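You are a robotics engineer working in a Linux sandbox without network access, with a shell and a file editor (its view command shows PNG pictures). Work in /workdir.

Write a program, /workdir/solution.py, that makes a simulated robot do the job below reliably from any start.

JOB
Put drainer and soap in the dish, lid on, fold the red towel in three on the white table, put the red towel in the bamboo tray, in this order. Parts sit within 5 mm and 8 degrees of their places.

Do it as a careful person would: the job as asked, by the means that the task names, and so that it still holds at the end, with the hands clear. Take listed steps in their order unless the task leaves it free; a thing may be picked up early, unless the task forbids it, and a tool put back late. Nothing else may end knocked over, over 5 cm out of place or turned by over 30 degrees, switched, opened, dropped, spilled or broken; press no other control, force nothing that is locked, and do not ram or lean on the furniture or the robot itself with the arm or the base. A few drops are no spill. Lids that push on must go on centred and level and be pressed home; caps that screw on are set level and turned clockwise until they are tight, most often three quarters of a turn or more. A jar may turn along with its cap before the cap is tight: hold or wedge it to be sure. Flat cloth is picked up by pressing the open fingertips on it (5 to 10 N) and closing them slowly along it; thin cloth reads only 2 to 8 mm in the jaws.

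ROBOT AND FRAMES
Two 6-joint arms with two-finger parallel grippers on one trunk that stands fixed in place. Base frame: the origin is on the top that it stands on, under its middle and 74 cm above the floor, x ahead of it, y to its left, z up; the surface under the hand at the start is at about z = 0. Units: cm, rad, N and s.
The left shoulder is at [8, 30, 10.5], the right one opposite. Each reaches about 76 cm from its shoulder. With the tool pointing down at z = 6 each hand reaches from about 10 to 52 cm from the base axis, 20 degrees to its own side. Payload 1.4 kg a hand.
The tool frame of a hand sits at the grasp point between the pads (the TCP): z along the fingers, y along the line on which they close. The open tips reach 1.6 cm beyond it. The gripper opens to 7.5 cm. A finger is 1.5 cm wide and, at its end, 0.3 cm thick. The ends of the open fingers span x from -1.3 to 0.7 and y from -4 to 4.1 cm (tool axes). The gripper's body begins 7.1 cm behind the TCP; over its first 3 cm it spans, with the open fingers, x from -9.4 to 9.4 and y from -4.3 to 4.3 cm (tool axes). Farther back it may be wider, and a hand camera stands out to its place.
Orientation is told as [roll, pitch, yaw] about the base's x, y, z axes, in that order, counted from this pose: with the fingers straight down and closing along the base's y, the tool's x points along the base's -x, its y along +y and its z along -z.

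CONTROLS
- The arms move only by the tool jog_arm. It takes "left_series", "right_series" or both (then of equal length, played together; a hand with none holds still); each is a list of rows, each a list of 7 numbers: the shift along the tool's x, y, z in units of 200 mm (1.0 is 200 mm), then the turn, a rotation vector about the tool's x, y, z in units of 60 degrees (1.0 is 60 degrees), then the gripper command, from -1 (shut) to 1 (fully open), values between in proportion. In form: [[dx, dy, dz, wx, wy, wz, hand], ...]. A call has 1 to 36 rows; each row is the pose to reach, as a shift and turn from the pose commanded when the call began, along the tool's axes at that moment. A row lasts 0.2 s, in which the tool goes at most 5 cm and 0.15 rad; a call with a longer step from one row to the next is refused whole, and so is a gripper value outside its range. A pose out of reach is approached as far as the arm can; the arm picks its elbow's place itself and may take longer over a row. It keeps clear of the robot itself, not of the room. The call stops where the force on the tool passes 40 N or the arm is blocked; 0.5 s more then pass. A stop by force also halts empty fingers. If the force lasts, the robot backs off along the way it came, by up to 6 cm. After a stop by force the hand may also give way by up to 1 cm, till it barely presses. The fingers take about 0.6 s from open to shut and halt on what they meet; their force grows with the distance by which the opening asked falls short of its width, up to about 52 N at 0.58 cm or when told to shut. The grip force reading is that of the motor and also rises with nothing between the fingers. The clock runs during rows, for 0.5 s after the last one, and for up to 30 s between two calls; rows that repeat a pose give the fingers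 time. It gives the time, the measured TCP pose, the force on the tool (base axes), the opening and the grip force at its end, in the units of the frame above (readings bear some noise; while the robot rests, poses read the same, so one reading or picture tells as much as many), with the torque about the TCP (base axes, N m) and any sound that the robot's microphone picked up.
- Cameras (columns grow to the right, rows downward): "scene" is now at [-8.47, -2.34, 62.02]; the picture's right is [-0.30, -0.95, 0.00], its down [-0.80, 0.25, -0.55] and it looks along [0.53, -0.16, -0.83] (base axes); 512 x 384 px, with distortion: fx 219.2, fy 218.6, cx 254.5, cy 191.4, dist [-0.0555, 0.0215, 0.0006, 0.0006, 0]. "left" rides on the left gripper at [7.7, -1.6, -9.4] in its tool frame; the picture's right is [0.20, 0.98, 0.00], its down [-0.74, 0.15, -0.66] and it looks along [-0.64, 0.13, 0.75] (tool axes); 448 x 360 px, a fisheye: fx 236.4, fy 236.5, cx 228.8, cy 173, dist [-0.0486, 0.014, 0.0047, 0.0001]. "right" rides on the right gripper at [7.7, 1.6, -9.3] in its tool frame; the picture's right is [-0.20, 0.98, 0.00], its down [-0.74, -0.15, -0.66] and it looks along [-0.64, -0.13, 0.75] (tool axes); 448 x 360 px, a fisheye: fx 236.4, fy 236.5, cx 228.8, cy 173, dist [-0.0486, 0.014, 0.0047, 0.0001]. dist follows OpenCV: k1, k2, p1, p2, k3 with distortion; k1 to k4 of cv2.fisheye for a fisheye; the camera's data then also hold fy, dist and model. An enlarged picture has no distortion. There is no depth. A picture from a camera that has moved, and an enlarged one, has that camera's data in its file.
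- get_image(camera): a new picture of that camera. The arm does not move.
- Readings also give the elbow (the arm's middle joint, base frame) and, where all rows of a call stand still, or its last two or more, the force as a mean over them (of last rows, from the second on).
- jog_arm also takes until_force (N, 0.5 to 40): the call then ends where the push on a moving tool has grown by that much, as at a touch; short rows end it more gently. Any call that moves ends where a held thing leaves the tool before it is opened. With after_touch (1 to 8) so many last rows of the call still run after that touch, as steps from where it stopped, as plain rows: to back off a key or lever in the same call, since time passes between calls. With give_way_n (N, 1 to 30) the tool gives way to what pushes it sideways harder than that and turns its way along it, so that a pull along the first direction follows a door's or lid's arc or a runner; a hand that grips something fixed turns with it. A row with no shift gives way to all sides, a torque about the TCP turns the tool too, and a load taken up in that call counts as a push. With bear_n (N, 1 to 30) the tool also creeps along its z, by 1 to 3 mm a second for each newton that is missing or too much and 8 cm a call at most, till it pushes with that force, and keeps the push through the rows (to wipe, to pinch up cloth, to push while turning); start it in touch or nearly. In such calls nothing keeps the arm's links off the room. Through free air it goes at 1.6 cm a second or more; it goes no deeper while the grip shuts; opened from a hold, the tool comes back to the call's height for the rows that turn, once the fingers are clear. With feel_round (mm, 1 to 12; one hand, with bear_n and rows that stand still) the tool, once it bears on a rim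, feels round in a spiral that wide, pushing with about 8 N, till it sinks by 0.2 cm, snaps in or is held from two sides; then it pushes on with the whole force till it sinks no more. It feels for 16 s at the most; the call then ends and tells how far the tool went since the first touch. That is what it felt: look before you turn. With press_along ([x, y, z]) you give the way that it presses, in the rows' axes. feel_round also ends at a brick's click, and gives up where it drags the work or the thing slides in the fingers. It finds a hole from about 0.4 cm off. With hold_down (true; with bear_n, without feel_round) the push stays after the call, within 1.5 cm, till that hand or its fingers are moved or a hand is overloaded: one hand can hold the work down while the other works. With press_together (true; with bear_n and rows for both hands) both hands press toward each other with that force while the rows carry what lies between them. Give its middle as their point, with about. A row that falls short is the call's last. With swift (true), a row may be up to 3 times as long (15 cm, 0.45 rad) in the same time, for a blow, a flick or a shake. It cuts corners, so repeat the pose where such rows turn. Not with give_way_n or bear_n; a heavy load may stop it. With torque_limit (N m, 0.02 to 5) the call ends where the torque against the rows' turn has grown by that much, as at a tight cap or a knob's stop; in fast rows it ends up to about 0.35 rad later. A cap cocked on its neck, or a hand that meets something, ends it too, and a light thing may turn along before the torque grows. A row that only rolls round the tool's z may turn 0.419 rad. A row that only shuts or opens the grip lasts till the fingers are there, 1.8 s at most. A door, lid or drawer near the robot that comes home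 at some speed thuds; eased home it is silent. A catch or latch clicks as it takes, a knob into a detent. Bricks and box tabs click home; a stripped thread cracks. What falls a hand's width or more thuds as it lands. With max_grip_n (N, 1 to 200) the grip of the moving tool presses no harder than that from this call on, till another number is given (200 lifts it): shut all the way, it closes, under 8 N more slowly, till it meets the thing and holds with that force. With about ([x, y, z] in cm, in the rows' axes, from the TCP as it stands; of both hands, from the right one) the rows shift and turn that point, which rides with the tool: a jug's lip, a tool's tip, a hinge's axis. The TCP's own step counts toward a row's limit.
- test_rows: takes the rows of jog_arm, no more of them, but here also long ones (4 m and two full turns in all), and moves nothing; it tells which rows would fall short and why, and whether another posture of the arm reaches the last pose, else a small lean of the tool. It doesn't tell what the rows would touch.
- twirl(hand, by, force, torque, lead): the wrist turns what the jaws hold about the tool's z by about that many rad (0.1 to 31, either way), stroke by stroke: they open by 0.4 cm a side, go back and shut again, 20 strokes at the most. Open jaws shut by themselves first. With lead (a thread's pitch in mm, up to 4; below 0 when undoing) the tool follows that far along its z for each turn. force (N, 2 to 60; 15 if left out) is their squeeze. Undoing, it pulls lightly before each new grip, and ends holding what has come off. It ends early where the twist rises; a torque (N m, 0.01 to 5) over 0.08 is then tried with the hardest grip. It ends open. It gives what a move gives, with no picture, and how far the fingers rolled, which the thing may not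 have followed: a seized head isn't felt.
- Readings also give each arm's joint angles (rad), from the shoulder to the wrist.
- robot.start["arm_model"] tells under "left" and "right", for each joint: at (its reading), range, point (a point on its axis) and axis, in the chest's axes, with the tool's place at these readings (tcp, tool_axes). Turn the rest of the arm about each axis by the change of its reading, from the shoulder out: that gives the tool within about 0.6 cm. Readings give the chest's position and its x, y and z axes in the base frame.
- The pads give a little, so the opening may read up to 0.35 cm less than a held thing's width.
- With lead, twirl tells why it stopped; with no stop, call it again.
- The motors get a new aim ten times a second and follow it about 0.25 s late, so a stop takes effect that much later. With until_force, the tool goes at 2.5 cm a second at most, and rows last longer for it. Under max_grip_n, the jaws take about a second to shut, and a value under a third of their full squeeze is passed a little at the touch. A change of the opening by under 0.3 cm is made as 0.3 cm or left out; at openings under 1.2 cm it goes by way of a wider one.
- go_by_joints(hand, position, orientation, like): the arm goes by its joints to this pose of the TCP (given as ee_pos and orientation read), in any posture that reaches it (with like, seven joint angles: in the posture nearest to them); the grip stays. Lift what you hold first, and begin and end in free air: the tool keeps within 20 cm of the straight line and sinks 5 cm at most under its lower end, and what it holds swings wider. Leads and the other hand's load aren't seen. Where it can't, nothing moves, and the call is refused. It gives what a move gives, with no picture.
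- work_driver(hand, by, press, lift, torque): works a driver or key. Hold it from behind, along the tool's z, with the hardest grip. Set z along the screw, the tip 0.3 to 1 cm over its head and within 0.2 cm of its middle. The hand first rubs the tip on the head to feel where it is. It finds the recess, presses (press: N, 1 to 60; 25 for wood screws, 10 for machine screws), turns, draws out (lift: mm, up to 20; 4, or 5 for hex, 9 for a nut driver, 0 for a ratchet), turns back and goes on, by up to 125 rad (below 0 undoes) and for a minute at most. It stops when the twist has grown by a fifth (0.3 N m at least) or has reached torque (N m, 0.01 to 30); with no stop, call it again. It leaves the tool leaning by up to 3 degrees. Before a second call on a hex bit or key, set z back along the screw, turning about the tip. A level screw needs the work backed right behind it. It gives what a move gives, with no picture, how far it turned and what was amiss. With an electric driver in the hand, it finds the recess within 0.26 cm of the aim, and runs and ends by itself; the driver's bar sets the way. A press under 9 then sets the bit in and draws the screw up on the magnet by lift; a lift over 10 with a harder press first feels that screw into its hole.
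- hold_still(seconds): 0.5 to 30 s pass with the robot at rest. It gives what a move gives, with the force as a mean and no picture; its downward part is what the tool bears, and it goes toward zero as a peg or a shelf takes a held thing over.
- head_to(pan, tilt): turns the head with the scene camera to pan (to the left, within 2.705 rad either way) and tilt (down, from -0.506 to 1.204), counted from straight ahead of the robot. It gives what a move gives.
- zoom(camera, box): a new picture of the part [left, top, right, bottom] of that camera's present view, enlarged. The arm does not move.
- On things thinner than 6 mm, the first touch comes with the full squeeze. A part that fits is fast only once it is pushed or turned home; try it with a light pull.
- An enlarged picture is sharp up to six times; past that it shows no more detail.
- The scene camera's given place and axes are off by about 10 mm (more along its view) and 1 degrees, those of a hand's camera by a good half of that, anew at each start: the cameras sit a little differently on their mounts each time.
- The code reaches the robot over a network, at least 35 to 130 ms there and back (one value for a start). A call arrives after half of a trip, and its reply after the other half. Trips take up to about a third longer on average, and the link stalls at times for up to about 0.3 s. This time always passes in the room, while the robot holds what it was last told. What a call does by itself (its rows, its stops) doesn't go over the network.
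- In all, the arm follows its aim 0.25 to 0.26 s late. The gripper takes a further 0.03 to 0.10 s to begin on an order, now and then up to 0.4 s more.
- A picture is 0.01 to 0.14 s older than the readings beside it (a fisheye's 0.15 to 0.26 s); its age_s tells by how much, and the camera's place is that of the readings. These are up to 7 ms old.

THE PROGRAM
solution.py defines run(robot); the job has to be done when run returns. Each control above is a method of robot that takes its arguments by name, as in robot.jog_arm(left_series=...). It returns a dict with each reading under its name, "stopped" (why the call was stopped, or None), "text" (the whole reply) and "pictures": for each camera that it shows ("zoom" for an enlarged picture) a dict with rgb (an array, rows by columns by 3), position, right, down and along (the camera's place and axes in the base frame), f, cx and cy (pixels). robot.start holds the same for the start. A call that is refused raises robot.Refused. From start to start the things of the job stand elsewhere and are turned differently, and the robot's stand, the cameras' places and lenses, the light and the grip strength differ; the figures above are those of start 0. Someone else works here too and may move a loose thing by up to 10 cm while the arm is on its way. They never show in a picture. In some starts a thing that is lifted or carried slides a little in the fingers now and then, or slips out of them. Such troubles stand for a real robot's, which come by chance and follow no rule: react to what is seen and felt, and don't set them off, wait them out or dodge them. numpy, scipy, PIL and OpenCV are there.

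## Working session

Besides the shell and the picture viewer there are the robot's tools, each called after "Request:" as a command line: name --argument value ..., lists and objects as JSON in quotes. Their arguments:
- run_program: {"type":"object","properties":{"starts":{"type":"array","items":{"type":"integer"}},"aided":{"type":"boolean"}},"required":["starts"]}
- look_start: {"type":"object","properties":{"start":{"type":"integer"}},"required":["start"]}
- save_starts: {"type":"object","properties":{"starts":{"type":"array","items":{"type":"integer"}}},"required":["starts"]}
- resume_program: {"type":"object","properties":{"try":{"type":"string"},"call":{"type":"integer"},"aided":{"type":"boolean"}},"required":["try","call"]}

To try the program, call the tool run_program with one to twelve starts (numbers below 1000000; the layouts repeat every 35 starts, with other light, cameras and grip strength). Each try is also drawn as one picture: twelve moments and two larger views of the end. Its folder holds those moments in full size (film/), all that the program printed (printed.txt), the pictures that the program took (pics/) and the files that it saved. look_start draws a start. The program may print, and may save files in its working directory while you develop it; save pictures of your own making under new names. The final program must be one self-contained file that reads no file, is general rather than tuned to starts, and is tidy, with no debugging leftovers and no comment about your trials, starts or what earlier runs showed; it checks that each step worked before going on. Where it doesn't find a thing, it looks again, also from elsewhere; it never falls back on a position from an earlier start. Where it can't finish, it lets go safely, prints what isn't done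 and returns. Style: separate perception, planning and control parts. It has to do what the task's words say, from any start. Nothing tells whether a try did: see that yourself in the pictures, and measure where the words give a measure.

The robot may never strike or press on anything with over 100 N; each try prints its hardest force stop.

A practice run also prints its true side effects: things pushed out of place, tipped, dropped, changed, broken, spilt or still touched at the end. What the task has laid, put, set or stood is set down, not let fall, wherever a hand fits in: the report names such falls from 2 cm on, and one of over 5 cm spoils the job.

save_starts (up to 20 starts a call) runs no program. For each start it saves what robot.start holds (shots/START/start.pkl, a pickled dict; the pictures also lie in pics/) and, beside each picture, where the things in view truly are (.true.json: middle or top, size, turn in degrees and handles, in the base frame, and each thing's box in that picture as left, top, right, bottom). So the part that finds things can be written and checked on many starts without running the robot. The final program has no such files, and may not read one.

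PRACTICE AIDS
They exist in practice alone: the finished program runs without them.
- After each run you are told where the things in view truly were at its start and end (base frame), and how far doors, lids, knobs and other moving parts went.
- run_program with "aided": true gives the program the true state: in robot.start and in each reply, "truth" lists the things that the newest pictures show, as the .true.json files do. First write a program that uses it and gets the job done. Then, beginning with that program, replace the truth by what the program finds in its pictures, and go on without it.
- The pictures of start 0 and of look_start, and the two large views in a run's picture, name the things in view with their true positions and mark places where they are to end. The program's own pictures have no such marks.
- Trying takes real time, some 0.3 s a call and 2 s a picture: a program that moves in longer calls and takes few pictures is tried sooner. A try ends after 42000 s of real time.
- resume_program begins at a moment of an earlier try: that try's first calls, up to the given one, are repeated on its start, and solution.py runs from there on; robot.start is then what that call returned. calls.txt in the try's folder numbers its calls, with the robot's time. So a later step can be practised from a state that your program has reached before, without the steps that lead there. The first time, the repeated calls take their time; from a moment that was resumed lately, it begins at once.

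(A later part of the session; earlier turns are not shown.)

```bash
cd /workdir/dev && cat src/52_plan_parts.py src/60_job.py
```

```text
# ======================================================================================================================
# Planning: moving the parts
# ======================================================================================================================

@dataclass(frozen=True)
class Handling:
    """How a part is handled.

    It is held at `hold_height` with the tips `depth` farther on; its foot is carried at `carry_height`, or at
    `over_dish`, and lined up at `last_check`. `widths` tells its width for each turn of the hand, in degrees.
    """
    hold_height: float
    depth: float
    carry_height: float
    over_dish: float
    last_check: float
    widths: dict


HANDLING = {DRAINER: Handling(0.95, 0.35, 3.0, 3.0, 1.8, {0: 5.2, 180: 5.2}),
            SOAP: Handling(1.2, 0.48, 3.2, 3.4, 2.7, {0: 4.0, 180: 4.0, 90: 6.2, 270: 6.2}),
            LID: Handling(5.8, 1.0, 3.0, 5.4, 2.0, dict.fromkeys(range(0, 360, 15), 2.0))}
HOVER = 3.2
ABOVE_RIM = DISH.height + 0.3


@dataclass
class Transfer:
    """One hand's way of taking a part to a goal. `grip` is the tool's pose in the part's frame."""
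    hand: str
    grip: tuple
    width: float
    goal: tuple
    into_dish: bool
    scene: Scene

    @property
    def opening(self):
        return min(self.width + 2.6, OPEN)


class Grips:
    """All the ways of holding a part, as tool poses in the part's frame."""

    def __init__(self, shape):
        handling = HANDLING[shape]
        yaws, tilts = np.array(list(itertools.product(handling.widths, np.arange(-0.825, 0.83, 0.075)))).T
        self.widths = np.array([handling.widths[yaw] for yaw in yaws])
        self.rots = tool_axes(np.radians(yaws), tilts)
        self.tcps = tcp_for(handling.hold_height * UP + handling.depth * self.rots[..., 2], self.rots)
        self.cost = 2 * np.abs(tilts) + 1.5 * (self.widths > 6)

    def costs(self, hand, pose, lift, obstacles):
        """For each grip, how awkward it is with the part at this pose and up to `lift` above; infinite if it can't be."""
        tcps, rots = placed(self.tcps, pose), pose[1] @ self.rots
        allowed = obstacles.clearance(hand, (tcps + lift * UP, rots), 0.0, room=0.04) > 0.5
        for width in np.unique(self.widths):
            pick = allowed & (self.widths == width)
            allowed[pick] = obstacles.clearance(hand, (tcps[pick], rots[pick]), min(width + 2.6, OPEN)) > 0.1
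        joints = inverse(hand, tcps, rots)
        cost = 3 * np.maximum(0.25 - joint_room(joints), 0) + 0.08 * joints[:, 5] ** 2
        for farther in (1.0, 2.2):
            cost += 0.4 * (joint_room(inverse(hand, tcps + at_height(farther * direction(bearing(hand, tcps)), lift), rots)) < 0.02)
        return np.where(allowed, cost, np.inf)


def footprint(shape, pose, margin=0.3):
    """Spheres along the lower edge of a thing, for one pose or an array of them."""
    ring = at_height(square_grid((0, 0), 1, 0.5).reshape(-1, 2) * (shape.half - 0.5), 0.5)
    return pose[0][..., None, :] + ring @ np.swapaxes(pose[1], -1, -2), np.full(len(ring), 0.5 + margin)


def body_gap(points):
    """How far points near the table are from the arms' base plates and the camera pole."""
    plates = np.abs(np.abs(points[..., :2]) - (6, 30)) - (4.5, 10.5)
    return np.minimum(np.linalg.norm(np.maximum(plates, 0), axis=-1), distance(points, (0, 0)) - 5.5)


def carry_path(shape, hand, grip, start, goal, scene, most_lean=0.0):
    """Tool poses that take a held part, level and low, from one pose to another, or None."""
    obstacles = Obstacles(scene, without=(shape,))
    vias = np.vstack([(start[0] + goal[0])[:2] / 2, square_grid((30, 0), 60, 4.0).reshape(-1, 2)])
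    lengths = distance(vias, start[0]) + distance(vias, goal[0])
    vias = vias[np.argsort(lengths)][np.sort(lengths) < lengths[0] + 30]
    turn = wrap(yaw_of(goal) - yaw_of(start))
    for extra, via in itertools.product((0.0, 5.0), vias):
        height = HANDLING[shape].carry_height + extra
        counts = [int(distance(via, end[0]) / 2.5) + 2 for end in (start, goal)]
        places = resample([at_height(point, height) for point in (start[0], via, goal[0])], counts)
        places = np.vstack([at_height(start[0], height), places, goal[0]])
        for end in (start[0], goal[0]):
            places[:-1, 2] = np.maximum(places[:-1, 2], end[2] - 0.3 * np.maximum(distance(places[:-1], end) - 11, 0))
        if table_margin(scene.table, places).min() < 2:
            continue
        along = np.linspace(0, 1, len(places))
        for by, power, lean in itertools.product((turn, turn - 2 * np.pi * np.sign(turn)), (1.0, 2.5, 0.4),
                                                 np.arange(0, most_lean + 1e-6, 0.06)):
            rots = turn_about(2, yaw_of(start) + by * along ** power)
            poses = leaning(hand, (places + rots @ grip[0] + lean * shape.half[0] * UP, rots @ grip[1]), lean)
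            joints = inverse(hand, *poses)
            if joint_room(joints).min() > 0.03 and np.abs(np.diff(joints, axis=0)).max() < 1.2:
                feet = footprint(shape, (places, rots))
                if min(obstacles.gap(*feet).min(), body_gap(feet[0]).min() + 1.5, obstacles.arm_gap(hand, joints, 0).min() - 0.5) > 0:
                    return list(zip(*poses))
    return None


def spare_places(shape, scene, near):
    """Free places on the table for a part, the nearest first."""
    places = square_grid((30, 0), 60, 4.0).reshape(-1, 2)
    radius = np.linalg.norm(shape.half) + 1.5
    gaps = Obstacles(scene, without=(shape,)).gap(at_height(places, 0.0)[:, None], np.array([radius]))
    places = places[(gaps > 0) & (table_margin(scene.table, places) > radius) & (body_gap(places) > radius)]
    return places[np.argsort(distance(places, scene.poses[shape][0]) + 0.6 * distance(places, near))]


def plan_transfer(shape, scene, into_dish):
    """The way to move a part, if need be with the hand brushing the towel."""
    for share in (1.0, 0.6, 0.2):
        transfer = transfer_among(shape, replace(scene, cloth=scene.cloth * [1, 1, share] - (1 - share) * UP), into_dish)
        if transfer:
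            return transfer
    raise Failed(f"no hand can move the {shape.name}")


def transfer_among(shape, scene, into_dish):
    """The way to put a part in the dish or, if that is not wanted or can't be done in one go, to a place from which it can."""
    grips, start, seat = Grips(shape), scene.poses[shape], scene.seat(shape)
    near = [other for other in (DISH, DRAINER, SOAP) if other in scene.poses and
            distance(scene.poses[other][0], seat[0]) < 2.5]
    at_start = Obstacles(scene, without=(shape, *near) if distance(start[0], seat[0]) < 6 else (shape,))
    at_seat, elsewhere = Obstacles(scene, without=(shape, *near)), Obstacles(scene, without=(shape,))
    seats = [(seat[0], turn_about(2, turn) @ seat[1]) for turn in (0, np.pi)]
    picks = {hand: grips.costs(hand, start, HOVER, at_start) + grips.cost for hand in HANDS}
    lift = HANDLING[shape].over_dish - SEAT[shape]
    puts = {(hand, k): grips.costs(hand, seats[k], lift, at_seat) for hand in HANDS for k in (0, 1)}

    lifted = (at_height(start[0], HANDLING[shape].over_dish if distance(start[0], seat[0]) < 12 else 0.0), start[1])

    def best_of(options, into_dish):
        ranked = sorted(((cost[index], index, hand, goal) for hand, goal, cost in options
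                         for index in np.argsort(cost)[:3] if np.isfinite(cost[index])), key=lambda option: option[0])
        for _, index, hand, goal in ranked[:5]:
            grip = grips.tcps[index], grips.rots[index]
            height = HANDLING[shape].over_dish if into_dish else HANDLING[shape].carry_height
            if carry_path(shape, hand, grip, lifted, (at_height(goal[0], height), goal[1]), scene):
                return Transfer(hand, grip, grips.widths[index], goal, into_dish, scene)
        return None

    transfer = into_dish and best_of([(hand, seats[k], picks[hand] + cost + 0.15 * abs(wrap(yaw_of(seats[k]) - yaw_of(start))))
                                      for (hand, k), cost in puts.items()], True)
    if transfer:
        return transfer
    finishes = {hand: np.minimum(puts[hand, 0], puts[hand, 1]) + grips.cost for hand in HANDS}
    options = []
    for xy in spare_places(shape, scene, seat[0])[:90:2]:
        for yaw in yaw_of(start) + np.radians(np.arange(0, 360, 30)):
            goal = standing(xy, yaw)
            costs = {hand: grips.costs(hand, goal, HOVER + 2, elsewhere) for hand in HANDS}
            after = min((costs[hand] + finishes[hand]).min() for hand in HANDS) + 0.03 * distance(xy, start[0])
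            options += [(hand, goal, picks[hand] + costs[hand] + after) for hand in HANDS]
    return best_of(options, False)


def lined_up(tool, part, dish, height):
    """The tool's pose that brings the held part square over the dish; all three poses are as one picture shows them."""
    local = compose(inverted(dish), part)
    level = turn_about(2, yaw_of(dish))
    spin = -wrap(yaw_of(local), np.pi)
    lean = np.cross(local[1][:, 2], UP)
    lean *= max(1 - 0.06 / max(np.linalg.norm(lean), 1e-6), 0)
    turn = level @ turn_about(2, spin) @ rotation_matrix(lean) @ level.T
    return part[0] + level @ (height * UP - local[0]) + turn @ (tool[0] - part[0]), turn @ tool[1]


def lowest_tip(tool):
    """The height of the lowest corner of the fingertips."""
    return placed(FINGER[:3], tool)[:, 2].min()


# ======================================================================================================================
# The job: getting about and looking round
# ======================================================================================================================

class Workplace:
    """The robot at its table: moves the hands through free air and keeps the scene up to date."""

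    HEAD_TILT = 1.0

    def __init__(self, robot):
        self.arms = Arms(robot)
        self.eyes = Eyes(self.arms)
        self.scene = None
        self.pan = None

    def begin(self):
        """Draws both arms back, sets the scene camera right and finds the table."""
        self.play({hand: np.linspace(self.arms.joints(hand), PARKED, 30) for hand in HANDS}, OPEN)
        self.turn_head(0.0)
        if not self.eyes.calibrate_scene():
            self.eyes.calibrate_scene()
        self.scene = Scene(find_table(self.eyes.look("scene")))
        note('table', self.scene.table[0], np.degrees(yaw_of(self.scene.table)), self.eyes.correction['scene'])

    def turn_head(self, pan):
        if pan != self.pan:
            self.arms.call("head_to", pan=pan, tilt=self.HEAD_TILT)
            self.pan = pan

    def play(self, paths, opening):
        """Moves the arms together along paths of joint angles."""
        count = int(max(rows_needed(hand, path)[-1] for hand, path in paths.items())) + 1
        poses = {hand: [(*forward(hand, joints), opening) for joints in spread_over(hand, path, count)]
                 for hand, path in paths.items()}
        if not self.arms.follow(poses):
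            raise Failed("an arm was stopped on its way")

    def travel(self, hand, joints, opening, scene=None):
        """Takes an empty hand to these joint angles, round all that is known to be in the way."""
        if joints is None or joint_room(joints) < 0:
            raise Failed(f"the {hand} hand cannot reach its aim")
        start, other = inverse(hand, *self.arms.aim[hand]), other_hand(hand)
        start = self.arms.joints(hand) if joint_room(start) < -0.05 else start
        if np.abs(joints - start).max() > 0.03:
            path = joint_path(hand, start, joints, opening, Obstacles(scene or self.scene),
                              arm_spheres(other, self.arms.joints(other), OPEN))
            if path is None:
                raise Failed(f"the {hand} arm finds no free way")
            self.play({hand: path}, opening)

    def park(self, swing=0.0):
        """Draws the arms back, swung outward by this angle, the one that is farther from there first."""
        goal = PARKED - [swing, 0, 0, 0, 0, 0]
        for hand in sorted(HANDS, key=lambda hand: -np.abs(self.arms.joints(hand) - goal).sum()):
            self.travel(hand, goal, OPEN)

    def viewpoints(self):
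        """Brings one camera after another into place: the head's past the arms, then those of the hands."""
        for swing, pan in ((0.0, 0.0), (0.9, 0.0), (-0.5, 0.0), (0.9, -0.6), (0.9, 0.6)):
            self.park(swing)
            self.turn_head(pan)
            yield "scene"
        for hand, swing in itertools.product(HANDS[::-1], (0.8, 0.0, -0.8)):
            self.park()
            self.travel(hand, LOOKOUT - [swing, 0, 0, 0, 0, 0], OPEN)
            yield hand

    def survey(self, shapes, needed=True):
        """Finds the towel and these things; if they are needed, from as many viewpoints as it takes."""
        missing = list(shapes)
        for count, camera in enumerate(self.viewpoints()):
            whole = self.eyes.look(camera)
            for shape in list(missing):
                pose = find_thing(self.eyes, camera, whole, shape, self.scene)
                if pose is not None:
                    self.scene.poses[shape] = pose
                    missing.remove(shape)
            if count == 0:
                self.scene.cloth = cloth_points(whole, self.scene.table)
                self.scene.clutter = find_clutter(whole, self.scene)
            if not missing or not needed:
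                return
        raise Failed(f"the {missing[0].name} is nowhere to be seen")


# ======================================================================================================================
# The job: the soap dish
# ======================================================================================================================

class Assembly:
    """Puts the drainer, the soap and the lid in their places."""

    ORDER = (DRAINER, SOAP, LID)
    GRIP_FORCE = 25

    def __init__(self, workplace):
        self.place, self.arms, self.eyes = workplace, workplace.arms, workplace.eyes
        self.held = None

    def run(self):
        """Moves one part after another until both a hand's camera and the head's show them all in their places."""
        scene, seated = self.place.scene, 0
        for _ in range(14):
            shape = next((later for later in self.ORDER[:seated:-1] if scene.over_dish(later)), self.ORDER[seated])
            try:
                error = self.move(shape, shape is self.ORDER[seated] and not scene.over_dish(LID))
            except Failed as reason:
                note('failed', reason)
                error = self.let_go(shape)
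            self.place.survey((DISH, LID))
            if not scene.over_dish(LID):
                self.place.survey((SOAP, DRAINER))
            note('seat error', shape.name, scene.seat_error(shape), error, truth_error(shape))
            if error is not None and self.close_enough((error + scene.seat_error(shape)) / 2, 0.42):
                seated += 1
            while not all(self.close_enough(scene.seat_error(part), 0.9) for part in self.ORDER[:seated]) and not scene.over_dish(LID):
                seated -= 1
            if seated == len(self.ORDER):
                return
        raise Failed(f"the {self.ORDER[seated].name} is not in its place")

    @staticmethod
    def close_enough(error, limit):
        return np.linalg.norm(error[:2]) < limit and abs(error[2]) < limit / 4

    def move(self, shape, into_dish):
        """Takes a part to the dish or to a spare place. If it now sits in the dish, tells how far off it is."""
        transfer = plan_transfer(shape, self.place.scene, into_dish)
        note('plan', shape.name, transfer.hand, np.arccos(-transfer.grip[1][2, 2]), transfer.width, transfer.into_dish)
        dish = self.preview(transfer) if shape is LID and transfer.into_dish else None
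        self.take(shape, transfer)
        return self.seat(shape, dish) if transfer.into_dish else self.set_aside(shape, transfer.goal)

    def preview(self, transfer):
        """The dish as the hand sees it from where it will hold the lid, which then hides most of it."""
        hand, scene = transfer.hand, transfer.scene
        over = compose((at_height(transfer.goal[0], HANDLING[LID].over_dish), transfer.goal[1]), transfer.grip)
        self.place.travel(hand, inverse(hand, *over), OPEN, scene)
        return fit_by_hand(self.eyes.look(hand), DISH, scene.poses, 2.0)

    def take(self, shape, transfer):
        """Grips the part where the hand's camera shows it, and lifts it."""
        hand, poses, start = transfer.hand, dict(transfer.scene.poses), transfer.scene.poses[shape]
        if transfer.scene.over_dish(shape):
            transfer.grip = raised(transfer.grip, max(ABOVE_RIM - lowest_tip(compose(start, transfer.grip)), 0))
        self.place.travel(hand, reaching(hand, raised(compose(start, transfer.grip), HOVER), 0.3), OPEN, transfer.scene)
        for reach, height in ((2.0, 1.3), (0.0, 0.0)):
            poses[shape] = fit_by_hand(self.eyes.look(hand), shape, poses, reach)
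            self.arms.settle({hand: (*raised(compose(poses[shape], transfer.grip), height), transfer.opening)})
        if np.linalg.norm(self.arms.pose(hand)[0] - compose(poses[shape], transfer.grip)[0]) > 0.45:
            self.arms.settle({hand: compose(poses[shape], transfer.grip)})
        note('at grip', self.arms.pose(hand)[0] - compose(poses[shape], transfer.grip)[0])
        self.arms.set_jaws([hand], 0.0, max_grip_n=self.GRIP_FORCE)
        self.held = transfer
        if not self.holding():
            self.release()
            raise Failed(f"the fingers did not close on the {shape.name}")
        near_dish = distance(start[0], poses[DISH][0]) < 12
        height = HANDLING[shape].over_dish if near_dish else HANDLING[shape].carry_height
        self.arms.settle({hand: raised(self.arms.pose(hand), height - start[0][2])})
        transfer.grip = compose(inverted(self.in_hand(shape, self.eyes.look(hand), poses[DISH])), self.arms.pose(hand))

    def holding(self):
        note('width', self.arms.width(self.held.hand), self.arms.reading[self.held.hand + '_gripper_force'])
        return abs(self.arms.width(self.held.hand) - self.held.width) < 0.7

    def held_pose(self):
        return compose(self.arms.pose(self.held.hand), inverted(self.held.grip))

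    def in_hand(self, shape, view, dish):
        """Where the picture shows the part that is in the fingers."""
        if not self.holding():
            raise Failed(f"the {shape.name} has slipped")
        return fit_by_hand(view, shape, {**self.held.scene.poses, shape: self.held_pose(), DISH: dish}, 0.0, IN_HAND)

    def carry(self, shape, goal):
        held = self.held
        path = carry_path(shape, held.hand, held.grip, self.held_pose(), goal, held.scene, most_lean=0.12)
        if path is None:
            raise Failed(f"there is no way to carry the {shape.name}")
        if not self.arms.follow({held.hand: path}, shift=3.0):
            raise Failed(f"carrying the {shape.name} was cut short")

    def seat(self, shape, previewed):
        """Carries the part over the dish, lines it up by the hand's camera, sets it down and looks how it sits."""
        transfer, handling = self.held, HANDLING[shape]
        hand, dish = transfer.hand, previewed or transfer.scene.poses[DISH]
        self.carry(shape, (at_height(transfer.goal[0], handling.over_dish), transfer.goal[1]))
        height = handling.over_dish
        for count in range(8):
            view = self.eyes.look(hand)
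            part = self.in_hand(shape, view, dish)
            dish = fit_by_hand(view, DISH, {DISH: previewed or dish, shape: part}, 0.0 if count or previewed else 1.6,
                               REVISITED if previewed else NEXT_SIGHT if count else FIRST_SIGHT)
            tool, off = self.arms.pose(hand), distance(compose(inverted(dish), part)[0], (0, 0))
            note('relative', compose(inverted(dish), part)[0], np.degrees(wrap(yaw_of(part) - yaw_of(dish), np.pi)), 'true', truth_error(shape))
            if height == handling.last_check and off < 0.12 + 0.025 * count:
                break
            if off < 0.3 + 0.1 * count:
                height = handling.last_check
            self.arms.settle({hand: lined_up(tool, part, dish, height)}, shift=1.0)
        else:
            raise Failed(f"the {shape.name} cannot be lined up")
        tips = lowest_tip(compose(inverted(part), tool))
        down = lined_up(tool, part, dish, max(SEAT[shape] - 0.05, ABOVE_RIM - tips))
        self.arms.settle({hand: down}, shift=0.7)
        if shape is LID:
            self.rock(hand, down)
        self.release()
        self.place.scene.poses[shape] = transfer.goal
        return seating_error(self.eyes.look(hand), shape, dish)

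    def rock(self, hand, pose):
        """Presses lightly and goes round in a small circle, so that the lid finds its way over the rim."""
        middle, rot = pressing(hand, forward(hand, reaching(hand, pose, 0.16)), 2.5)
        ring = 0.5 * at_height(direction(np.arange(0, 7.1, 0.785)), 0)
        self.arms.follow({hand: [(middle + step, rot) for step in (0, *ring, 0)]})

    def set_aside(self, shape, goal):
        self.carry(shape, (at_height(goal[0], HANDLING[shape].carry_height), goal[1]))
        self.arms.settle({self.held.hand: compose(raised(goal, -0.3), self.held.grip)}, shift=1.0)
        self.release()
        self.place.scene.poses[shape] = goal

    def release(self):
        """Opens the fingers and lifts them; where something keeps them from opening, tries again a little higher."""
        hand, self.held = self.held.hand, None
        opening = min(self.arms.width(hand) + 1.9, OPEN)
        for _ in range(4):
            self.arms.set_jaws([hand], opening)
            if self.arms.width(hand) > opening - 0.7:
                break
            note('blocked', self.arms.width(hand))
            self.arms.set_jaws([hand], 0.0)
            self.arms.settle({hand: raised(self.arms.pose(hand), 0.35)})
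        self.arms.settle({hand: raised(self.arms.pose(hand), HOVER)}, shift=1.5, max_grip_n=200)

    def let_go(self, shape):
        """After a mishap: sets down what is still in the fingers, on a free place nearby."""
        if self.held and self.arms.width(self.held.hand) > 1.0:
            now = self.held_pose()
            scene = replace(self.held.scene, poses={**self.held.scene.poses, shape: now})
            for xy in spare_places(shape, scene, now[0])[:20]:
                try:
                    return self.set_aside(shape, standing(xy, yaw_of(now)))
                except Failed:
                    continue
        if self.held:
            self.release()
```

```bash
cd /workdir/dev && cat src/54_plan_towel.py src/56_plan_tray.py
```

```text
# ======================================================================================================================
# Planning: handling the towel
# ======================================================================================================================
# The hands work abreast along the heading of a site. A stroke is a list of legs, each played without a stop, and a leg
# is a list of marks (ahead, height) for the fingertips.

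@dataclass(frozen=True)
class Nip:
    """A way of pinching an edge of the cloth, `inset` from its corner, which may stand up by as much as `rise`.

    The outer finger leans down and lands `beyond` the edge; the hand moves inward by `slide`, presses and shuts. The
    jaws then read at least `thickness`.
    """
    opening: float = 4.8
    beyond: float = 1.0
    lean: float = 0.09
    inset: float = 0.0
    rise: float = 0.0
    slide: float = 0.0
    press: float = 10.0
    thickness: float = 0.15

    @property
    def depth(self):
        return self.opening / 2 - self.beyond

    @property
    def height(self):
        return self.opening / 2 * np.sin(self.lean)


AT_CORNER = Nip(beyond=1.1, inset=2.0, rise=4.0)
AT_EDGE = Nip(inset=1.6)
AT_STACK = Nip(opening=7.0, beyond=1.0, lean=0.2, slide=1.8, press=5.0, thickness=0.7)
SPREAD_HALF, FOLD_HALF = WIDTH / 2 - AT_CORNER.inset + 1.1, WIDTH / 2 - AT_EDGE.inset - 0.2
CARRY_HALF = -11.5
LIFTED, CLOTH_HOVER = 4.0, 6.5

SPREAD = [[(-6, 38)], [(3, 47.5)], [(-2, 42.5), (-13, 36.5), (-26, 23), (-23, 5)]]
TOUCH_DOWN = [[(-2, 46.5)], [(1.5, 43), (9.5, 38.5), (15, 36)]]
FIRST_LAYER = [[(15, 29.7)]]
ZIGZAG = [[(11, 28), (-3, 14.1)], [(2.4, 13.3), (6.5, 11.6), (9.7, 8.6), (11.8, 3.1)]]
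LAY_IN = [[(-7, 20)], [(-7, 13), (-2.5, 9), (2, 5.6), (3.5, 4)]]
SPREAD_ENDS = [SPREAD[1][0], *SPREAD[2][-2:]]

FLIPS, TILTS = np.array([-np.pi / 2, np.pi / 2]), np.arange(-0.7, 0.71, 0.1)
SITES = np.array(list(itertools.product(range(10, 62, 2), range(-30, 42, 2), np.radians(range(-70, 71, 10)))))
SWINGS = np.array(list(itertools.product(np.arange(-2.04, 2.1, 0.12), np.arange(-0.9, 0.91, 0.15), np.arange(-0.8, 0.81, 0.2))))
SWUNG = turn_about(2, SWINGS[:, 2]) @ turn_about(0, SWINGS[:, 1]) @ turn_about(1, SWINGS[:, 0])
FEW_SWINGS = np.all(np.abs(wrap(SWINGS, np.array([0.36, 0.3, 0.4]))) < 0.01, 1) & (np.abs(SWINGS[:, 1:]).max(1) < 0.7)
# The cost of swinging the tool about the held edge, about the line of travel and about the vertical.
LOOSE, HANGING = np.array([0.01, 0.1, 0.1]), np.array([0.01, 0.6, 0.3])
LANDING, REACHING = np.array([3.0, 5.0, 5.0]), np.array([0.6, 5.0, 5.0])


@dataclass
class Pinch:
    """Where a hand takes the cloth, and the tool's orientation: as it is there, and as it is to be in a site's axes."""
    corner: Corner
    spot: np.ndarray
    outward: float
    rot: np.ndarray
    grip: np.ndarray
    nip: Nip
    cost: float


@dataclass
class Hold:
    """Cloth in the hands: each tool's orientation in a site's axes, and how far to the site's left the left hand is."""
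    grips: dict
    half: float
    hanging: np.ndarray
    landing: np.ndarray


def rigid_things(scene, without=()):
    return Obstacles(replace(scene, cloth=np.zeros((0, 3))), without)


def pinch_costs(hand, spots, outward, nip, obstacles):
    """For places and the headings of the outer finger: the tool's possible orientations, and how awkward each is."""
    flips, tilts = np.array(list(itertools.product(FLIPS, TILTS))).T
    rots = (turn_about(2, outward) @ turn_about(1, nip.lean))[..., None, :, :] @ tool_axes(flips, tilts)
    tcps = tcp_for(at_height(spots, nip.height)[..., None, :], rots)
    gaps = obstacles.clearance(hand, (tcps, rots), nip.opening)
    allowed = gaps > 0.8
    for step in (2.5 * UP, at_height(-nip.slide * direction(outward), 0.0)[..., None, :]):
        allowed &= joint_room(inverse(hand, tcps + step, rots)) > 0.03
    cost = 0.5 * np.abs(tilts) + 2 * tilts ** 2 + 0.5 * hinge(2.5 - gaps) + 3 * hinge(0.25 - joint_room(inverse(hand, tcps, rots)))
    for farther in (1.0, 2.2):
        cost += 0.3 * (joint_room(inverse(hand, tcps + at_height(farther * direction(bearing(hand, tcps)), 2.0), rots)) < 0.02)
    return rots, np.where(allowed, cost, np.inf)


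def strain(hand, sites, marks, half, grips, stiffness):
    """For each site, how far the tool has to swing from its grip to get to these marks."""
    rots = turn_about(2, sites[:, 2])[:, None] @ SWUNG[FEW_SWINGS] @ grips[..., None, :, :]
    total = 0.0
    for ahead, height in marks:
        tips = at_height(at_site(sites, ahead, SIDE[hand] * half), height)
        room = joint_room(inverse(hand, tcp_for(tips[:, None], rots), rots))
        total += (SWINGS[FEW_SWINGS] ** 2 @ stiffness + 2 * hinge(0.25 - room) + 20 * (room < 0.08)).min(1)
        total += sum(0.15 * hinge(19 - distance(tips, arm_base(either))) for either in HANDS)
    return total


def steer(hand, start, tips, yaws, grip, stiffness, obstacles, others):
    """Poses along a path of the fingertips that keep the arm in reach and clear, and that turn smoothly; or None."""
    layers, last, total = [], inverse(hand, *start)[None], np.zeros(1)
    last_turn = Rotation.from_matrix(start[1]).as_quat()[None]
    for tip, yaw, weights, other in zip(tips, yaws, stiffness, others):
        options, cost = turn_about(2, yaw) @ SWUNG @ grip, SWINGS ** 2 @ weights
        joints = inverse(hand, tcp_for(tip, options), options)
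        keep = np.flatnonzero(joint_room(joints) > 0.08)
        keep = keep[np.argsort(cost[keep])[:500]]
        centres, radii = spheres = arm_spheres(hand, joints[keep])
        gaps = [own_gap(spheres) - 1.5, sphere_gap(spheres, other) - 2.5, (centres[:, 9:-6, 2] - radii[9:-6]).min(-1),
                obstacles.gap(centres[:, 9:-6], radii[9:-6])]
        keep = keep[np.min(gaps, 0) > 1.0]
        if not len(keep):
            return None
        turn = Rotation.from_matrix(options[keep]).as_quat()
        through = total + (2 * np.arccos(np.clip(np.abs(turn @ last_turn.T), 0, 1))) ** 2
        through[np.abs(joints[keep, None] - last).max(-1) > 1.3] = np.inf
        total, last, last_turn = through.min(1) + cost[keep], joints[keep], turn
        layers.append((options[keep], through.argmin(1)))
    pick, chosen = total.argmin(), []
    for options, came_from in reversed(layers):
        chosen.append(options[pick])
        pick = came_from[pick]
    return [(tcp_for(tip, rot), rot) for tip, rot in zip(tips, reversed(chosen))] if np.isfinite(total.min()) else None


def plan_stroke(hold, poses, yaw, site, stroke, obstacles):
    """For each leg of a stroke, the paths of the holding hands, which start at these poses and with this heading; or None."""
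    tips = np.array([tip_of(poses[hand]) for hand in hold.grips])
    last = np.array([*tips.mean(0)[:2], yaw, np.sign(hold.half) * distance(tips[0], tips[-1]) / 2, tips[:, 2].max()])
    legs = []
    for marks in stroke:
        stations = [last] + [np.array([*at_site(site, ahead, 0), site[2], hold.half, height]) for ahead, height in marks]
        change = stations[1] - last
        if change[4] > 12:
            stations.insert(1, last + change * [0.3, 0.3, 0.4, 0.4, max(0.42, 13 / change[4])])
        steps = np.linalg.norm(np.diff(stations, axis=0) * [1, 1, 14, 1, 1], axis=1)
        legs.append(resample(stations, (steps / 4).astype(int) + 1))
        last = stations[-1]
    stations, paths = np.concatenate(legs), {}
    stiffness = [hold.hanging] * (len(stations) - 1) + [hold.landing]
    for hand, grip in hold.grips.items():
        other = other_hand(hand)
        others = [arm_spheres(other, inverse(other, *pose)) for pose in paths.get(other, [poses[other]] * len(stations))]
        if other in hold.grips and other not in paths:
            others = [arm_spheres(other, PARKED * [1, 1, 0, 0, 1, 1])] * len(stations)
        tips = at_height(at_site(stations, 0, SIDE[hand] * stations[:, 3]), stations[:, 4])
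        paths[hand] = steer(hand, poses[hand], tips, stations[:, 2], grip, stiffness, obstacles, others)
        if paths[hand] is None:
            return None
    ends = np.cumsum([0] + [len(leg) for leg in legs])
    return [{hand: path[first:last] for hand, path in paths.items()} for first, last in zip(ends, ends[1:])]


def floor_room(scene, sites, near, far, only=None):
    """For each site, how much free table there is round a towel that lies from `near` to `far`, or only round one thing."""
    ahead, across = np.array(list(itertools.product(np.linspace(near, far, 4), np.linspace(-WIDTH / 2, WIDTH / 2, 6)))).T
    points = at_site(sites[:, None], ahead, across)
    obstacles = rigid_things(scene, [shape for shape in scene.poses if only and shape is not only])
    room = obstacles.gap(at_height(points, -20.0), np.zeros(len(ahead)))
    return room if only else np.minimum(room, np.minimum(body_gap(points), table_margin(scene.table, points)).min(-1))


def reach_guess(sites, marks):
    """A quick measure of how far sites are out of both arms' easy reach."""
    reaches = np.array([distance(at_site(sites, ahead, SIDE[hand] * FOLD_HALF), arm_base(hand)) for hand in HANDS for ahead in marks])
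    return 0.1 * hinge(reaches - 48).max(0) + hinge(reaches - 60).max(0) + 0.3 * hinge(19 - reaches).max(0)


def spread_sites(scene):
    """Sites for spreading the towel with its far edge there, the best first."""
    cost = reach_guess(SITES, (0, -24)) + 0.3 * SITES[:, 2] ** 2 + (distance(SITES, (48, 0)) / 30) ** 2
    sites, cost = SITES[cost < 4], cost[cost < 4]
    room = floor_room(scene, sites, -12, 3)
    cost += 0.2 * hinge(3 - room) + 0.6 * hinge(1 - room) + 0.1 * hinge(-floor_room(scene, sites, -30, -12))
    cost += 0.3 * hinge(1.5 - floor_room(scene, sites, -32, -12, DISH)) + 0.15 * hinge(1 - floor_room(scene, sites, 3, 8, DISH))
    sites, cost = sites[np.argsort(cost)[:250]], np.sort(cost)[:250]
    for hand in HANDS:
        for ahead in (-3, 0, 3):
            spots = at_site(sites, ahead - AT_EDGE.depth, SIDE[hand] * FOLD_HALF)
            cost += np.minimum(pinch_costs(hand, spots, sites[:, 2], AT_EDGE, rigid_things(scene))[1].min(-1), 5) / 3
        cost += strain(hand, sites, SPREAD_ENDS, SPREAD_HALF, tool_axes(0.0), LOOSE)
    note('spread site', sites[cost.argmin()], cost.min())
    return sites[np.argsort(cost)]


def fold_sites(scene, grips, near):
    """Sites for folding the towel with its lowest edge there, the best first."""
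    cost = reach_guess(SITES, (13, -3)) + 0.3 * SITES[:, 2] ** 2 + (distance(SITES, near) / 30) ** 2
    cost += 5 * hinge(np.abs(wrap(SITES[:, 2] - heading(SITES[:, :2] + (8, 0)))) - 1.0)
    sites, cost = SITES[cost < 4], cost[cost < 4]
    room = floor_room(scene, sites, -2, 18)
    cost += 0.25 * hinge(3 - room) + hinge(1 - room) + 0.2 * hinge(-floor_room(scene, sites, -6, -2))
    sites, cost = sites[np.argsort(cost)[:1800:3]], np.sort(cost)[:1800:3]
    stacks = np.column_stack([at_site(sites, STACK_HALF[0] - 0.5, 0), sites[:, 2] + np.pi])
    cost += np.minimum(stow_costs(scene, stacks, 1.5)[1].min(1), 12) / 2
    sites, cost = sites[np.argsort(cost)[:250]], np.sort(cost)[:250]
    for hand, grip in grips.items():
        cost += strain(hand, sites, [TOUCH_DOWN[0][0], (17, 35), (-5, 13)], FOLD_HALF, grip, HANGING)
        cost += strain(hand, sites, [(10, 2.6), (14, 2.6)], FOLD_HALF, grip, LANDING) / 2
    note('fold site', sites[cost.argmin()], cost.min())
    return sites[np.argsort(cost)]


def hover_pose(hand, pinch, height):
    joints = reaching(hand, (tcp_for(at_height(pinch.spot, height), pinch.rot), pinch.rot), 0.5)
    if joints is None:
        raise Failed(f"the {hand} hand cannot reach the towel")
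    return forward(hand, joints)


def slid_under(hand, pinch, touching):
    """The pose in which the outer finger, which touches the table, has slid inward."""
    goal = hover_pose(hand, replace(pinch, spot=pinch.spot - pinch.nip.slide * direction(pinch.outward)), 0.0)
    now, then = (fingertips(pose, pinch.nip.opening)[:, 2].min() for pose in (touching, goal))
    return raised(goal, now - then)


def withdrawal(pose, yaw, onward):
    """A hand's way out of the cloth: onward along a heading while the fingers open, the lower one keeping its height, then back."""
    position, rot = pose
    step = onward * rot[:, 1] * np.sign(rot[:2, 1] @ direction(yaw))
    step[2] = hinge(-step[2])
    return [(position + share * step + back * unit(0.3 * UP - rot[:, 2]), rot)
            for share, back in ((0.1, 0), (0.45, 0), (0.8, 0), (1, 0), (1, 0), (1, 0), (1, 2.4), (1, 4.8), (1, 7))]


def ranked_pinches(hand, corner, side, nip, obstacles, askew=np.zeros(1), later=lambda grips: 0.0):
    """Ways to take an edge at its left (side 1) or right (-1) end, as seen from within, or in its middle (0); the best first.

    The fingers may be turned toward the corner by the angles `askew`; `later` tells the cost of going on with a grip.
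    """
    outward = corner.inward + np.pi - side * np.pi / 4
    spot = at_site(np.append(corner.tip, outward), -nip.depth, -side * nip.inset)
    rots, costs = pinch_costs(hand, spot, outward + side * askew, nip, obstacles)
    grips = turn_about(2, np.pi * (side == -SIDE[hand])) @ turn_about(1, -nip.lean) @ turn_about(2, -outward) @ rots
    rots, grips, costs = rots.reshape(-1, 3, 3), grips.reshape(-1, 3, 3), (costs + 1.5 * askew[:, None] ** 2).ravel()
    costs += later(grips)
    return [Pinch(corner, spot, outward, rots[k], grips[k], nip, costs[k]) for k in np.argsort(costs)[:70] if np.isfinite(costs[k])]


def best_pair(lefts, rights):
    """The best pinches of both hands with which the arms keep clear of each other, or None."""
    if not lefts or not rights:
        return None
    left, right = (arm_spheres(hand, [inverse(hand, *hover_pose(hand, pinch, 2.0)) for pinch in pinches], OPEN)
                   for hand, pinches in zip(HANDS, (lefts, rights)))
    gaps = sphere_gap((left[0][:, None], left[1]), right)
    costs = np.add.outer(*([pinch.cost for pinch in pinches] for pinches in (lefts, rights))) + 0.8 * hinge(4.5 - gaps)
    first, second = np.unravel_index(np.where(gaps > 2.5, costs, np.inf).argmin(), gaps.shape)
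    return dict(left=lefts[first], right=rights[second]) if gaps.max() > 2.5 else None


@dataclass
class Move:
    """The towel is taken by these pinches, with the hands abreast of heading `yaw`, and laid down at a site."""
    pinches: dict
    yaw: float
    hold: Hold
    site: np.ndarray


def first_workable(scene, pinches, yaw, hold, sites, stroke):
    poses = {hand: hover_pose(hand, pinches[hand], LIFTED) if hand in pinches else forward(hand, PARKED) for hand in HANDS}
    return next((Move(pinches, yaw, hold, site) for site in sites
                 if plan_stroke(hold, poses, yaw, site, stroke, rigid_things(scene))), None)


def grips_of(pinches):
    return {hand: pinch.grip for hand, pinch in pinches.items()}


def corner_pinches(hand, corner, side, site, obstacles):
    """Ways to take a corner from which the hand can go on to spread the towel at this site."""
    def later(grips):
        return strain(hand, site[None], SPREAD_ENDS, SPREAD_HALF, grips, LOOSE)

    return ranked_pinches(hand, corner, side, AT_CORNER, obstacles, np.radians([-15, 0, 15, 30, 45]), later)


def abreast(pinches):
    return site_between(*(pinches[hand].spot for hand in HANDS))[2]


def plan_spread(towel, scene):
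    """Lifts the towel by the likeliest two corners and lays it down with its other end flat; or None."""
    sites, obstacles = spread_sites(scene)[[0, 3, 10, 30, 60]], rigid_things(scene)
    for first, second in towel.likely_edges()[:3]:
        pairs = [best_pair(*(corner_pinches(hand, *end, sites[0], obstacles) for hand, end in zip(HANDS, ends)))
                 for ends in itertools.permutations([(first, -1), (second, 1)])]
        for pinches in sorted(filter(None, pairs), key=lambda pair: sum(pinch.cost for pinch in pair.values()) + 2 * abs(abreast(pair) - sites[0, 2] - 0.2)):
            move = first_workable(scene, pinches, abreast(pinches), Hold(grips_of(pinches), SPREAD_HALF, LOOSE, LOOSE), sites, SPREAD)
            if move:
                return move
    return None


def plan_fold(towel, scene):
    """Lifts the towel by a short edge that lies open and lays it down in three layers; or None."""
    for right, left in towel.open_edges():
        edge = site_between(left.tip, right.tip)
        corners = {hand: replace(corner, inward=edge[2] - SIDE[hand] * 0.75 * np.pi) for hand, corner in zip(HANDS, (left, right))}
        pinches = abs(edge[2]) < 1.5 and best_pair(*(ranked_pinches(hand, corners[hand], SIDE[hand], AT_EDGE, rigid_things(scene)) for hand in HANDS))
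        if pinches:
            hold = Hold(grips_of(pinches), FOLD_HALF, HANGING, LANDING)
            sites = fold_sites(scene, hold.grips, at_site(edge, -22, 0))[[0, 3, 10, 30, 60]]
            return first_workable(scene, pinches, edge[2], hold, sites, TOUCH_DOWN + FIRST_LAYER + ZIGZAG)
    return None


# ======================================================================================================================
# Planning: the tray
# ======================================================================================================================
# Only two hands keep the folded towel flat, and one of them can't reach the tray where it stands. So the tray is slid to
# a berth, which is a site that heads across it toward the robot, and is slid back with the towel in it.

STACK_HALF = np.array([9.0, 15.5])
BERTH_HALF = TRAY.half[::-1]
SQUARE = np.array([point for point in square_grid((0, 0), 1, 0.25).reshape(-1, 2)
                   if np.abs(point).max() == 1 or not np.any(point % 0.5)])
SLIDING_COST = 1.5
RIM_WIDTH, RIM_OPENING, RIM_HOLD = 1.0, 3.2, 1.45
RIM = np.array([(x, side * (TRAY.half[1] - RIM_WIDTH / 2), 0.0) for side in (-1, 1) for x in np.linspace(-14, 14, 9)] +
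               [(side * (TRAY.half[0] - RIM_WIDTH / 2), y, np.pi / 2) for side in (-1, 1) for y in np.linspace(-8, 8, 5)])


def tray_room(scene, sites):
    """For each berth, the gap between the tray and the robot or other rigid things; it may jut out over the table's edge."""
    points = at_site(sites[:, None], *(SQUARE * BERTH_HALF).T)
    things = rigid_things(scene, (TRAY,)).gap(at_height(points, -20.0), np.zeros(len(SQUARE)))
    return np.minimum(things, np.minimum(body_gap(points) - 1.5, table_margin(scene.table, points) + 6).min(-1))


def stack_gap(stacks, sites):
    """For each site of the folded towel and each berth, the gap between towel and tray."""
    offsets = at_site(stacks[:, None, None], *(SQUARE * STACK_HALF).T) - sites[:, None, :2]
    along = direction(sites[:, None, 2])
    beyond = np.abs(np.stack([(offsets * along).sum(-1), (offsets * normal(along)).sum(-1)], -1)) - BERTH_HALF
    return (np.linalg.norm(hinge(beyond), axis=-1) + np.minimum(beyond.max(-1), 0)).min(-1)


def berth_of(tray):
    return np.append(tray[0][:2], yaw_of(tray) + np.pi / 2)


def way_to(scene, sites):
    """The shift and turn that take the tray to a berth, or to each of an array of them."""
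    change = sites - berth_of(scene.poses[TRAY])
    return at_height(change, wrap(change[..., 2], np.pi))


def berths(scene):
    """Berths that both hands can reach, and what it costs to slide the tray there."""
    now = berth_of(scene.poses[TRAY])
    changes = np.array(list(itertools.product(range(-54, 55, 3), range(-54, 55, 3), np.radians(range(-84, 85, 12)))))
    sites, cost = now + changes, distance(changes, (0, 0)) / 30 + np.abs(changes[:, 2]) + SLIDING_COST * changes.any(1)
    to_robot = heading(sites) + np.pi
    sites[:, 2] = to_robot + wrap(sites[:, 2] - to_robot, np.pi)
    reach = np.max([distance(at_site(sites, LAY_IN[0][0][0], SIDE[hand] * CARRY_HALF), arm_base(hand)) for hand in HANDS], 0)
    near = (reach < np.where(cost > 0, 71, 74)) & (reach > 50 * (cost > 0))
    sites, cost, reach = sites[near], cost[near], reach[near]
    room = np.where(cost > 0, tray_room(scene, sites), 5.0)
    cost += 0.08 * hinge(reach - 62) + 0.3 * hinge(3.5 - room) + 0.2 * hinge(-tray_room(scene, sites - way_to(scene, sites) / 2))
    sites, cost = sites[room > 1.5], cost[room > 1.5]
    ranks = np.unique((np.linspace(0, 1, 500, endpoint=False) ** 1.5 * len(cost)).astype(int))[:len(cost)]
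    return sites[np.argsort(cost)[ranks]], np.sort(cost)[ranks]


def stow_costs(scene, stacks, spare):
    """The berths, and for each site of the folded towel and each of them how awkward it is to stow it that way."""
    sites, cost = berths(scene)
    gap = stack_gap(stacks, sites) - spare - 1.2 * (cost >= SLIDING_COST)
    cost = cost + 0.2 * hinge(2.5 - gap) + 1.5 * hinge(1 - gap) + 0.3 * hinge(-stack_gap(stacks, sites - way_to(scene, sites) / 2))
    for hand in HANDS:
        spots = at_site(stacks, STACK_HALF[0] - AT_STACK.depth, SIDE[hand] * CARRY_HALF)
        take = pinch_costs(hand, spots, stacks[:, 2], AT_STACK, rigid_things(scene, (TRAY,)))[1]
        lay = np.stack([laying_strain(hand, sites, grip) for grip in tool_axes(FLIPS)], -1)
        cost += (take.reshape(len(stacks), 1, len(FLIPS), -1).min(-1) + lay).min(-1)
    return sites, cost


def laying_strain(hand, sites, grips):
    return (strain(hand, sites, [LAY_IN[0][0], LAY_IN[1][0]], CARRY_HALF, grips, HANGING) +
            strain(hand, sites, LAY_IN[1][-1:], CARRY_HALF, grips, REACHING))


def tray_path(scene, berth, stack=None):
    """Berths along a free way from where the tray is to this one, or None."""
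    now, change, shares = berth_of(scene.poses[TRAY]), way_to(scene, berth), np.linspace(0, 1, 13)[:, None]
    for bulge, lag in itertools.product((0, 4, -4, 8, -8, 12, -12), (0, 0.3, -0.3)):
        path = now + shares * change + np.sin(np.pi * shares) * np.append(bulge * direction(heading(change) + np.pi / 2), lag)
        room = np.minimum(tray_room(scene, path), np.inf if stack is None else stack_gap(stack[None], path)[0] + 0.5)
        if room.min() >= min(room[0], room[-1], 2.0) - 0.3:
            return path
    return None


def plan_slide(scene, path):
    """The hand, its grip on the rim and the tray's poses as far along the path as that grip takes it; or None."""
    spots, yaws, tilts = (np.array(column) for column in zip(*itertools.product(RIM, (0, np.pi), TILTS)))
    rots = tool_axes(spots[:, 2] + yaws, tilts)
    tcps, obstacles = tcp_for(at_height(spots, RIM_HOLD), rots), rigid_things(scene, (TRAY,))
    poses = [standing(site, yaw_of(scene.poses[TRAY]) + site[2] - path[0, 2]) for site in path]
    cloth = distance(placed(at_height(spots, 0.0), poses[0])[:, None], scene.cloth).min(1, initial=10.0)
    options = []
    for hand in HANDS:
        cost = 2 * tilts ** 2 + 0.05 * distance(spots, (0, 0)) + 0.3 * hinge(4 - cloth)
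        cost[obstacles.clearance(hand, (placed(tcps, raised(poses[0], HOVER)), poses[0][1] @ rots), OPEN, 0.02) < 1] = np.inf
        worst = np.zeros(len(cost))
        for count, pose in enumerate(poses, 1):
            tools = placed(tcps, pose), pose[1] @ rots
            farther = tools[0] + at_height(1.5 * direction(bearing(hand, tools[0])), 1.0), tools[1]
            tight = 4 * hinge(0.3 - joint_room(inverse(hand, *tools))) + 1.5 * (joint_room(inverse(hand, *farther)) < 0.02)
            worst = np.maximum(worst, np.where(obstacles.clearance(hand, tools, RIM_OPENING) > 1.5, tight, np.inf))
            best = (cost + worst).argmin()
            if count > 4 and np.isfinite((cost + worst)[best]):
                rest = len(poses) - count
                options.append(((cost + worst)[best] + 2 * (rest > 0) + 0.3 * rest, hand, (tcps[best], rots[best]), poses[:count]))
    return min(options, key=lambda option: option[0])[1:] if options else None


def plan_stow(stack, scene):
    """Lifts the folded towel by the long edge that its site heads to and lays it in the tray.

    The stack's fourth number is its width. Gives the move and, if the tray has to come to its site first, the slide.
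    """
    sites, costs = stow_costs(scene, stack[None, :3], 0.0)
    for index in np.argsort(costs[0])[:12]:
        site, slide = sites[index], None
        if costs[0, index] > 12:
            break
        if np.abs(way_to(scene, site)).max() > 1e-6:
            path = tray_path(scene, site, stack[:3])
            slide = path is not None and plan_slide(scene, path)
            if not slide:
                continue
        then = replace(scene, poses={**scene.poses, TRAY: standing(site, site[2] + np.pi / 2)})
        pinches = best_pair(*(ranked_pinches(hand, Corner(at_site(stack, stack[3] / 2, SIDE[hand] * CARRY_HALF), stack[2] + np.pi),
                                             0, AT_STACK, rigid_things(scene, (TRAY,)),
                                             later=partial(laying_strain, hand, site[None])) for hand in HANDS))
        move = pinches and first_workable(then, pinches, stack[2], Hold(grips_of(pinches), CARRY_HALF, HANGING, REACHING), [site], LAY_IN)
        if move:
            note('stow', costs[0, index], site, [np.arccos(-p.rot[2, 2]) for p in pinches.values()])
            return move, slide
    raise Failed("the hands cannot bring towel and tray together")
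```

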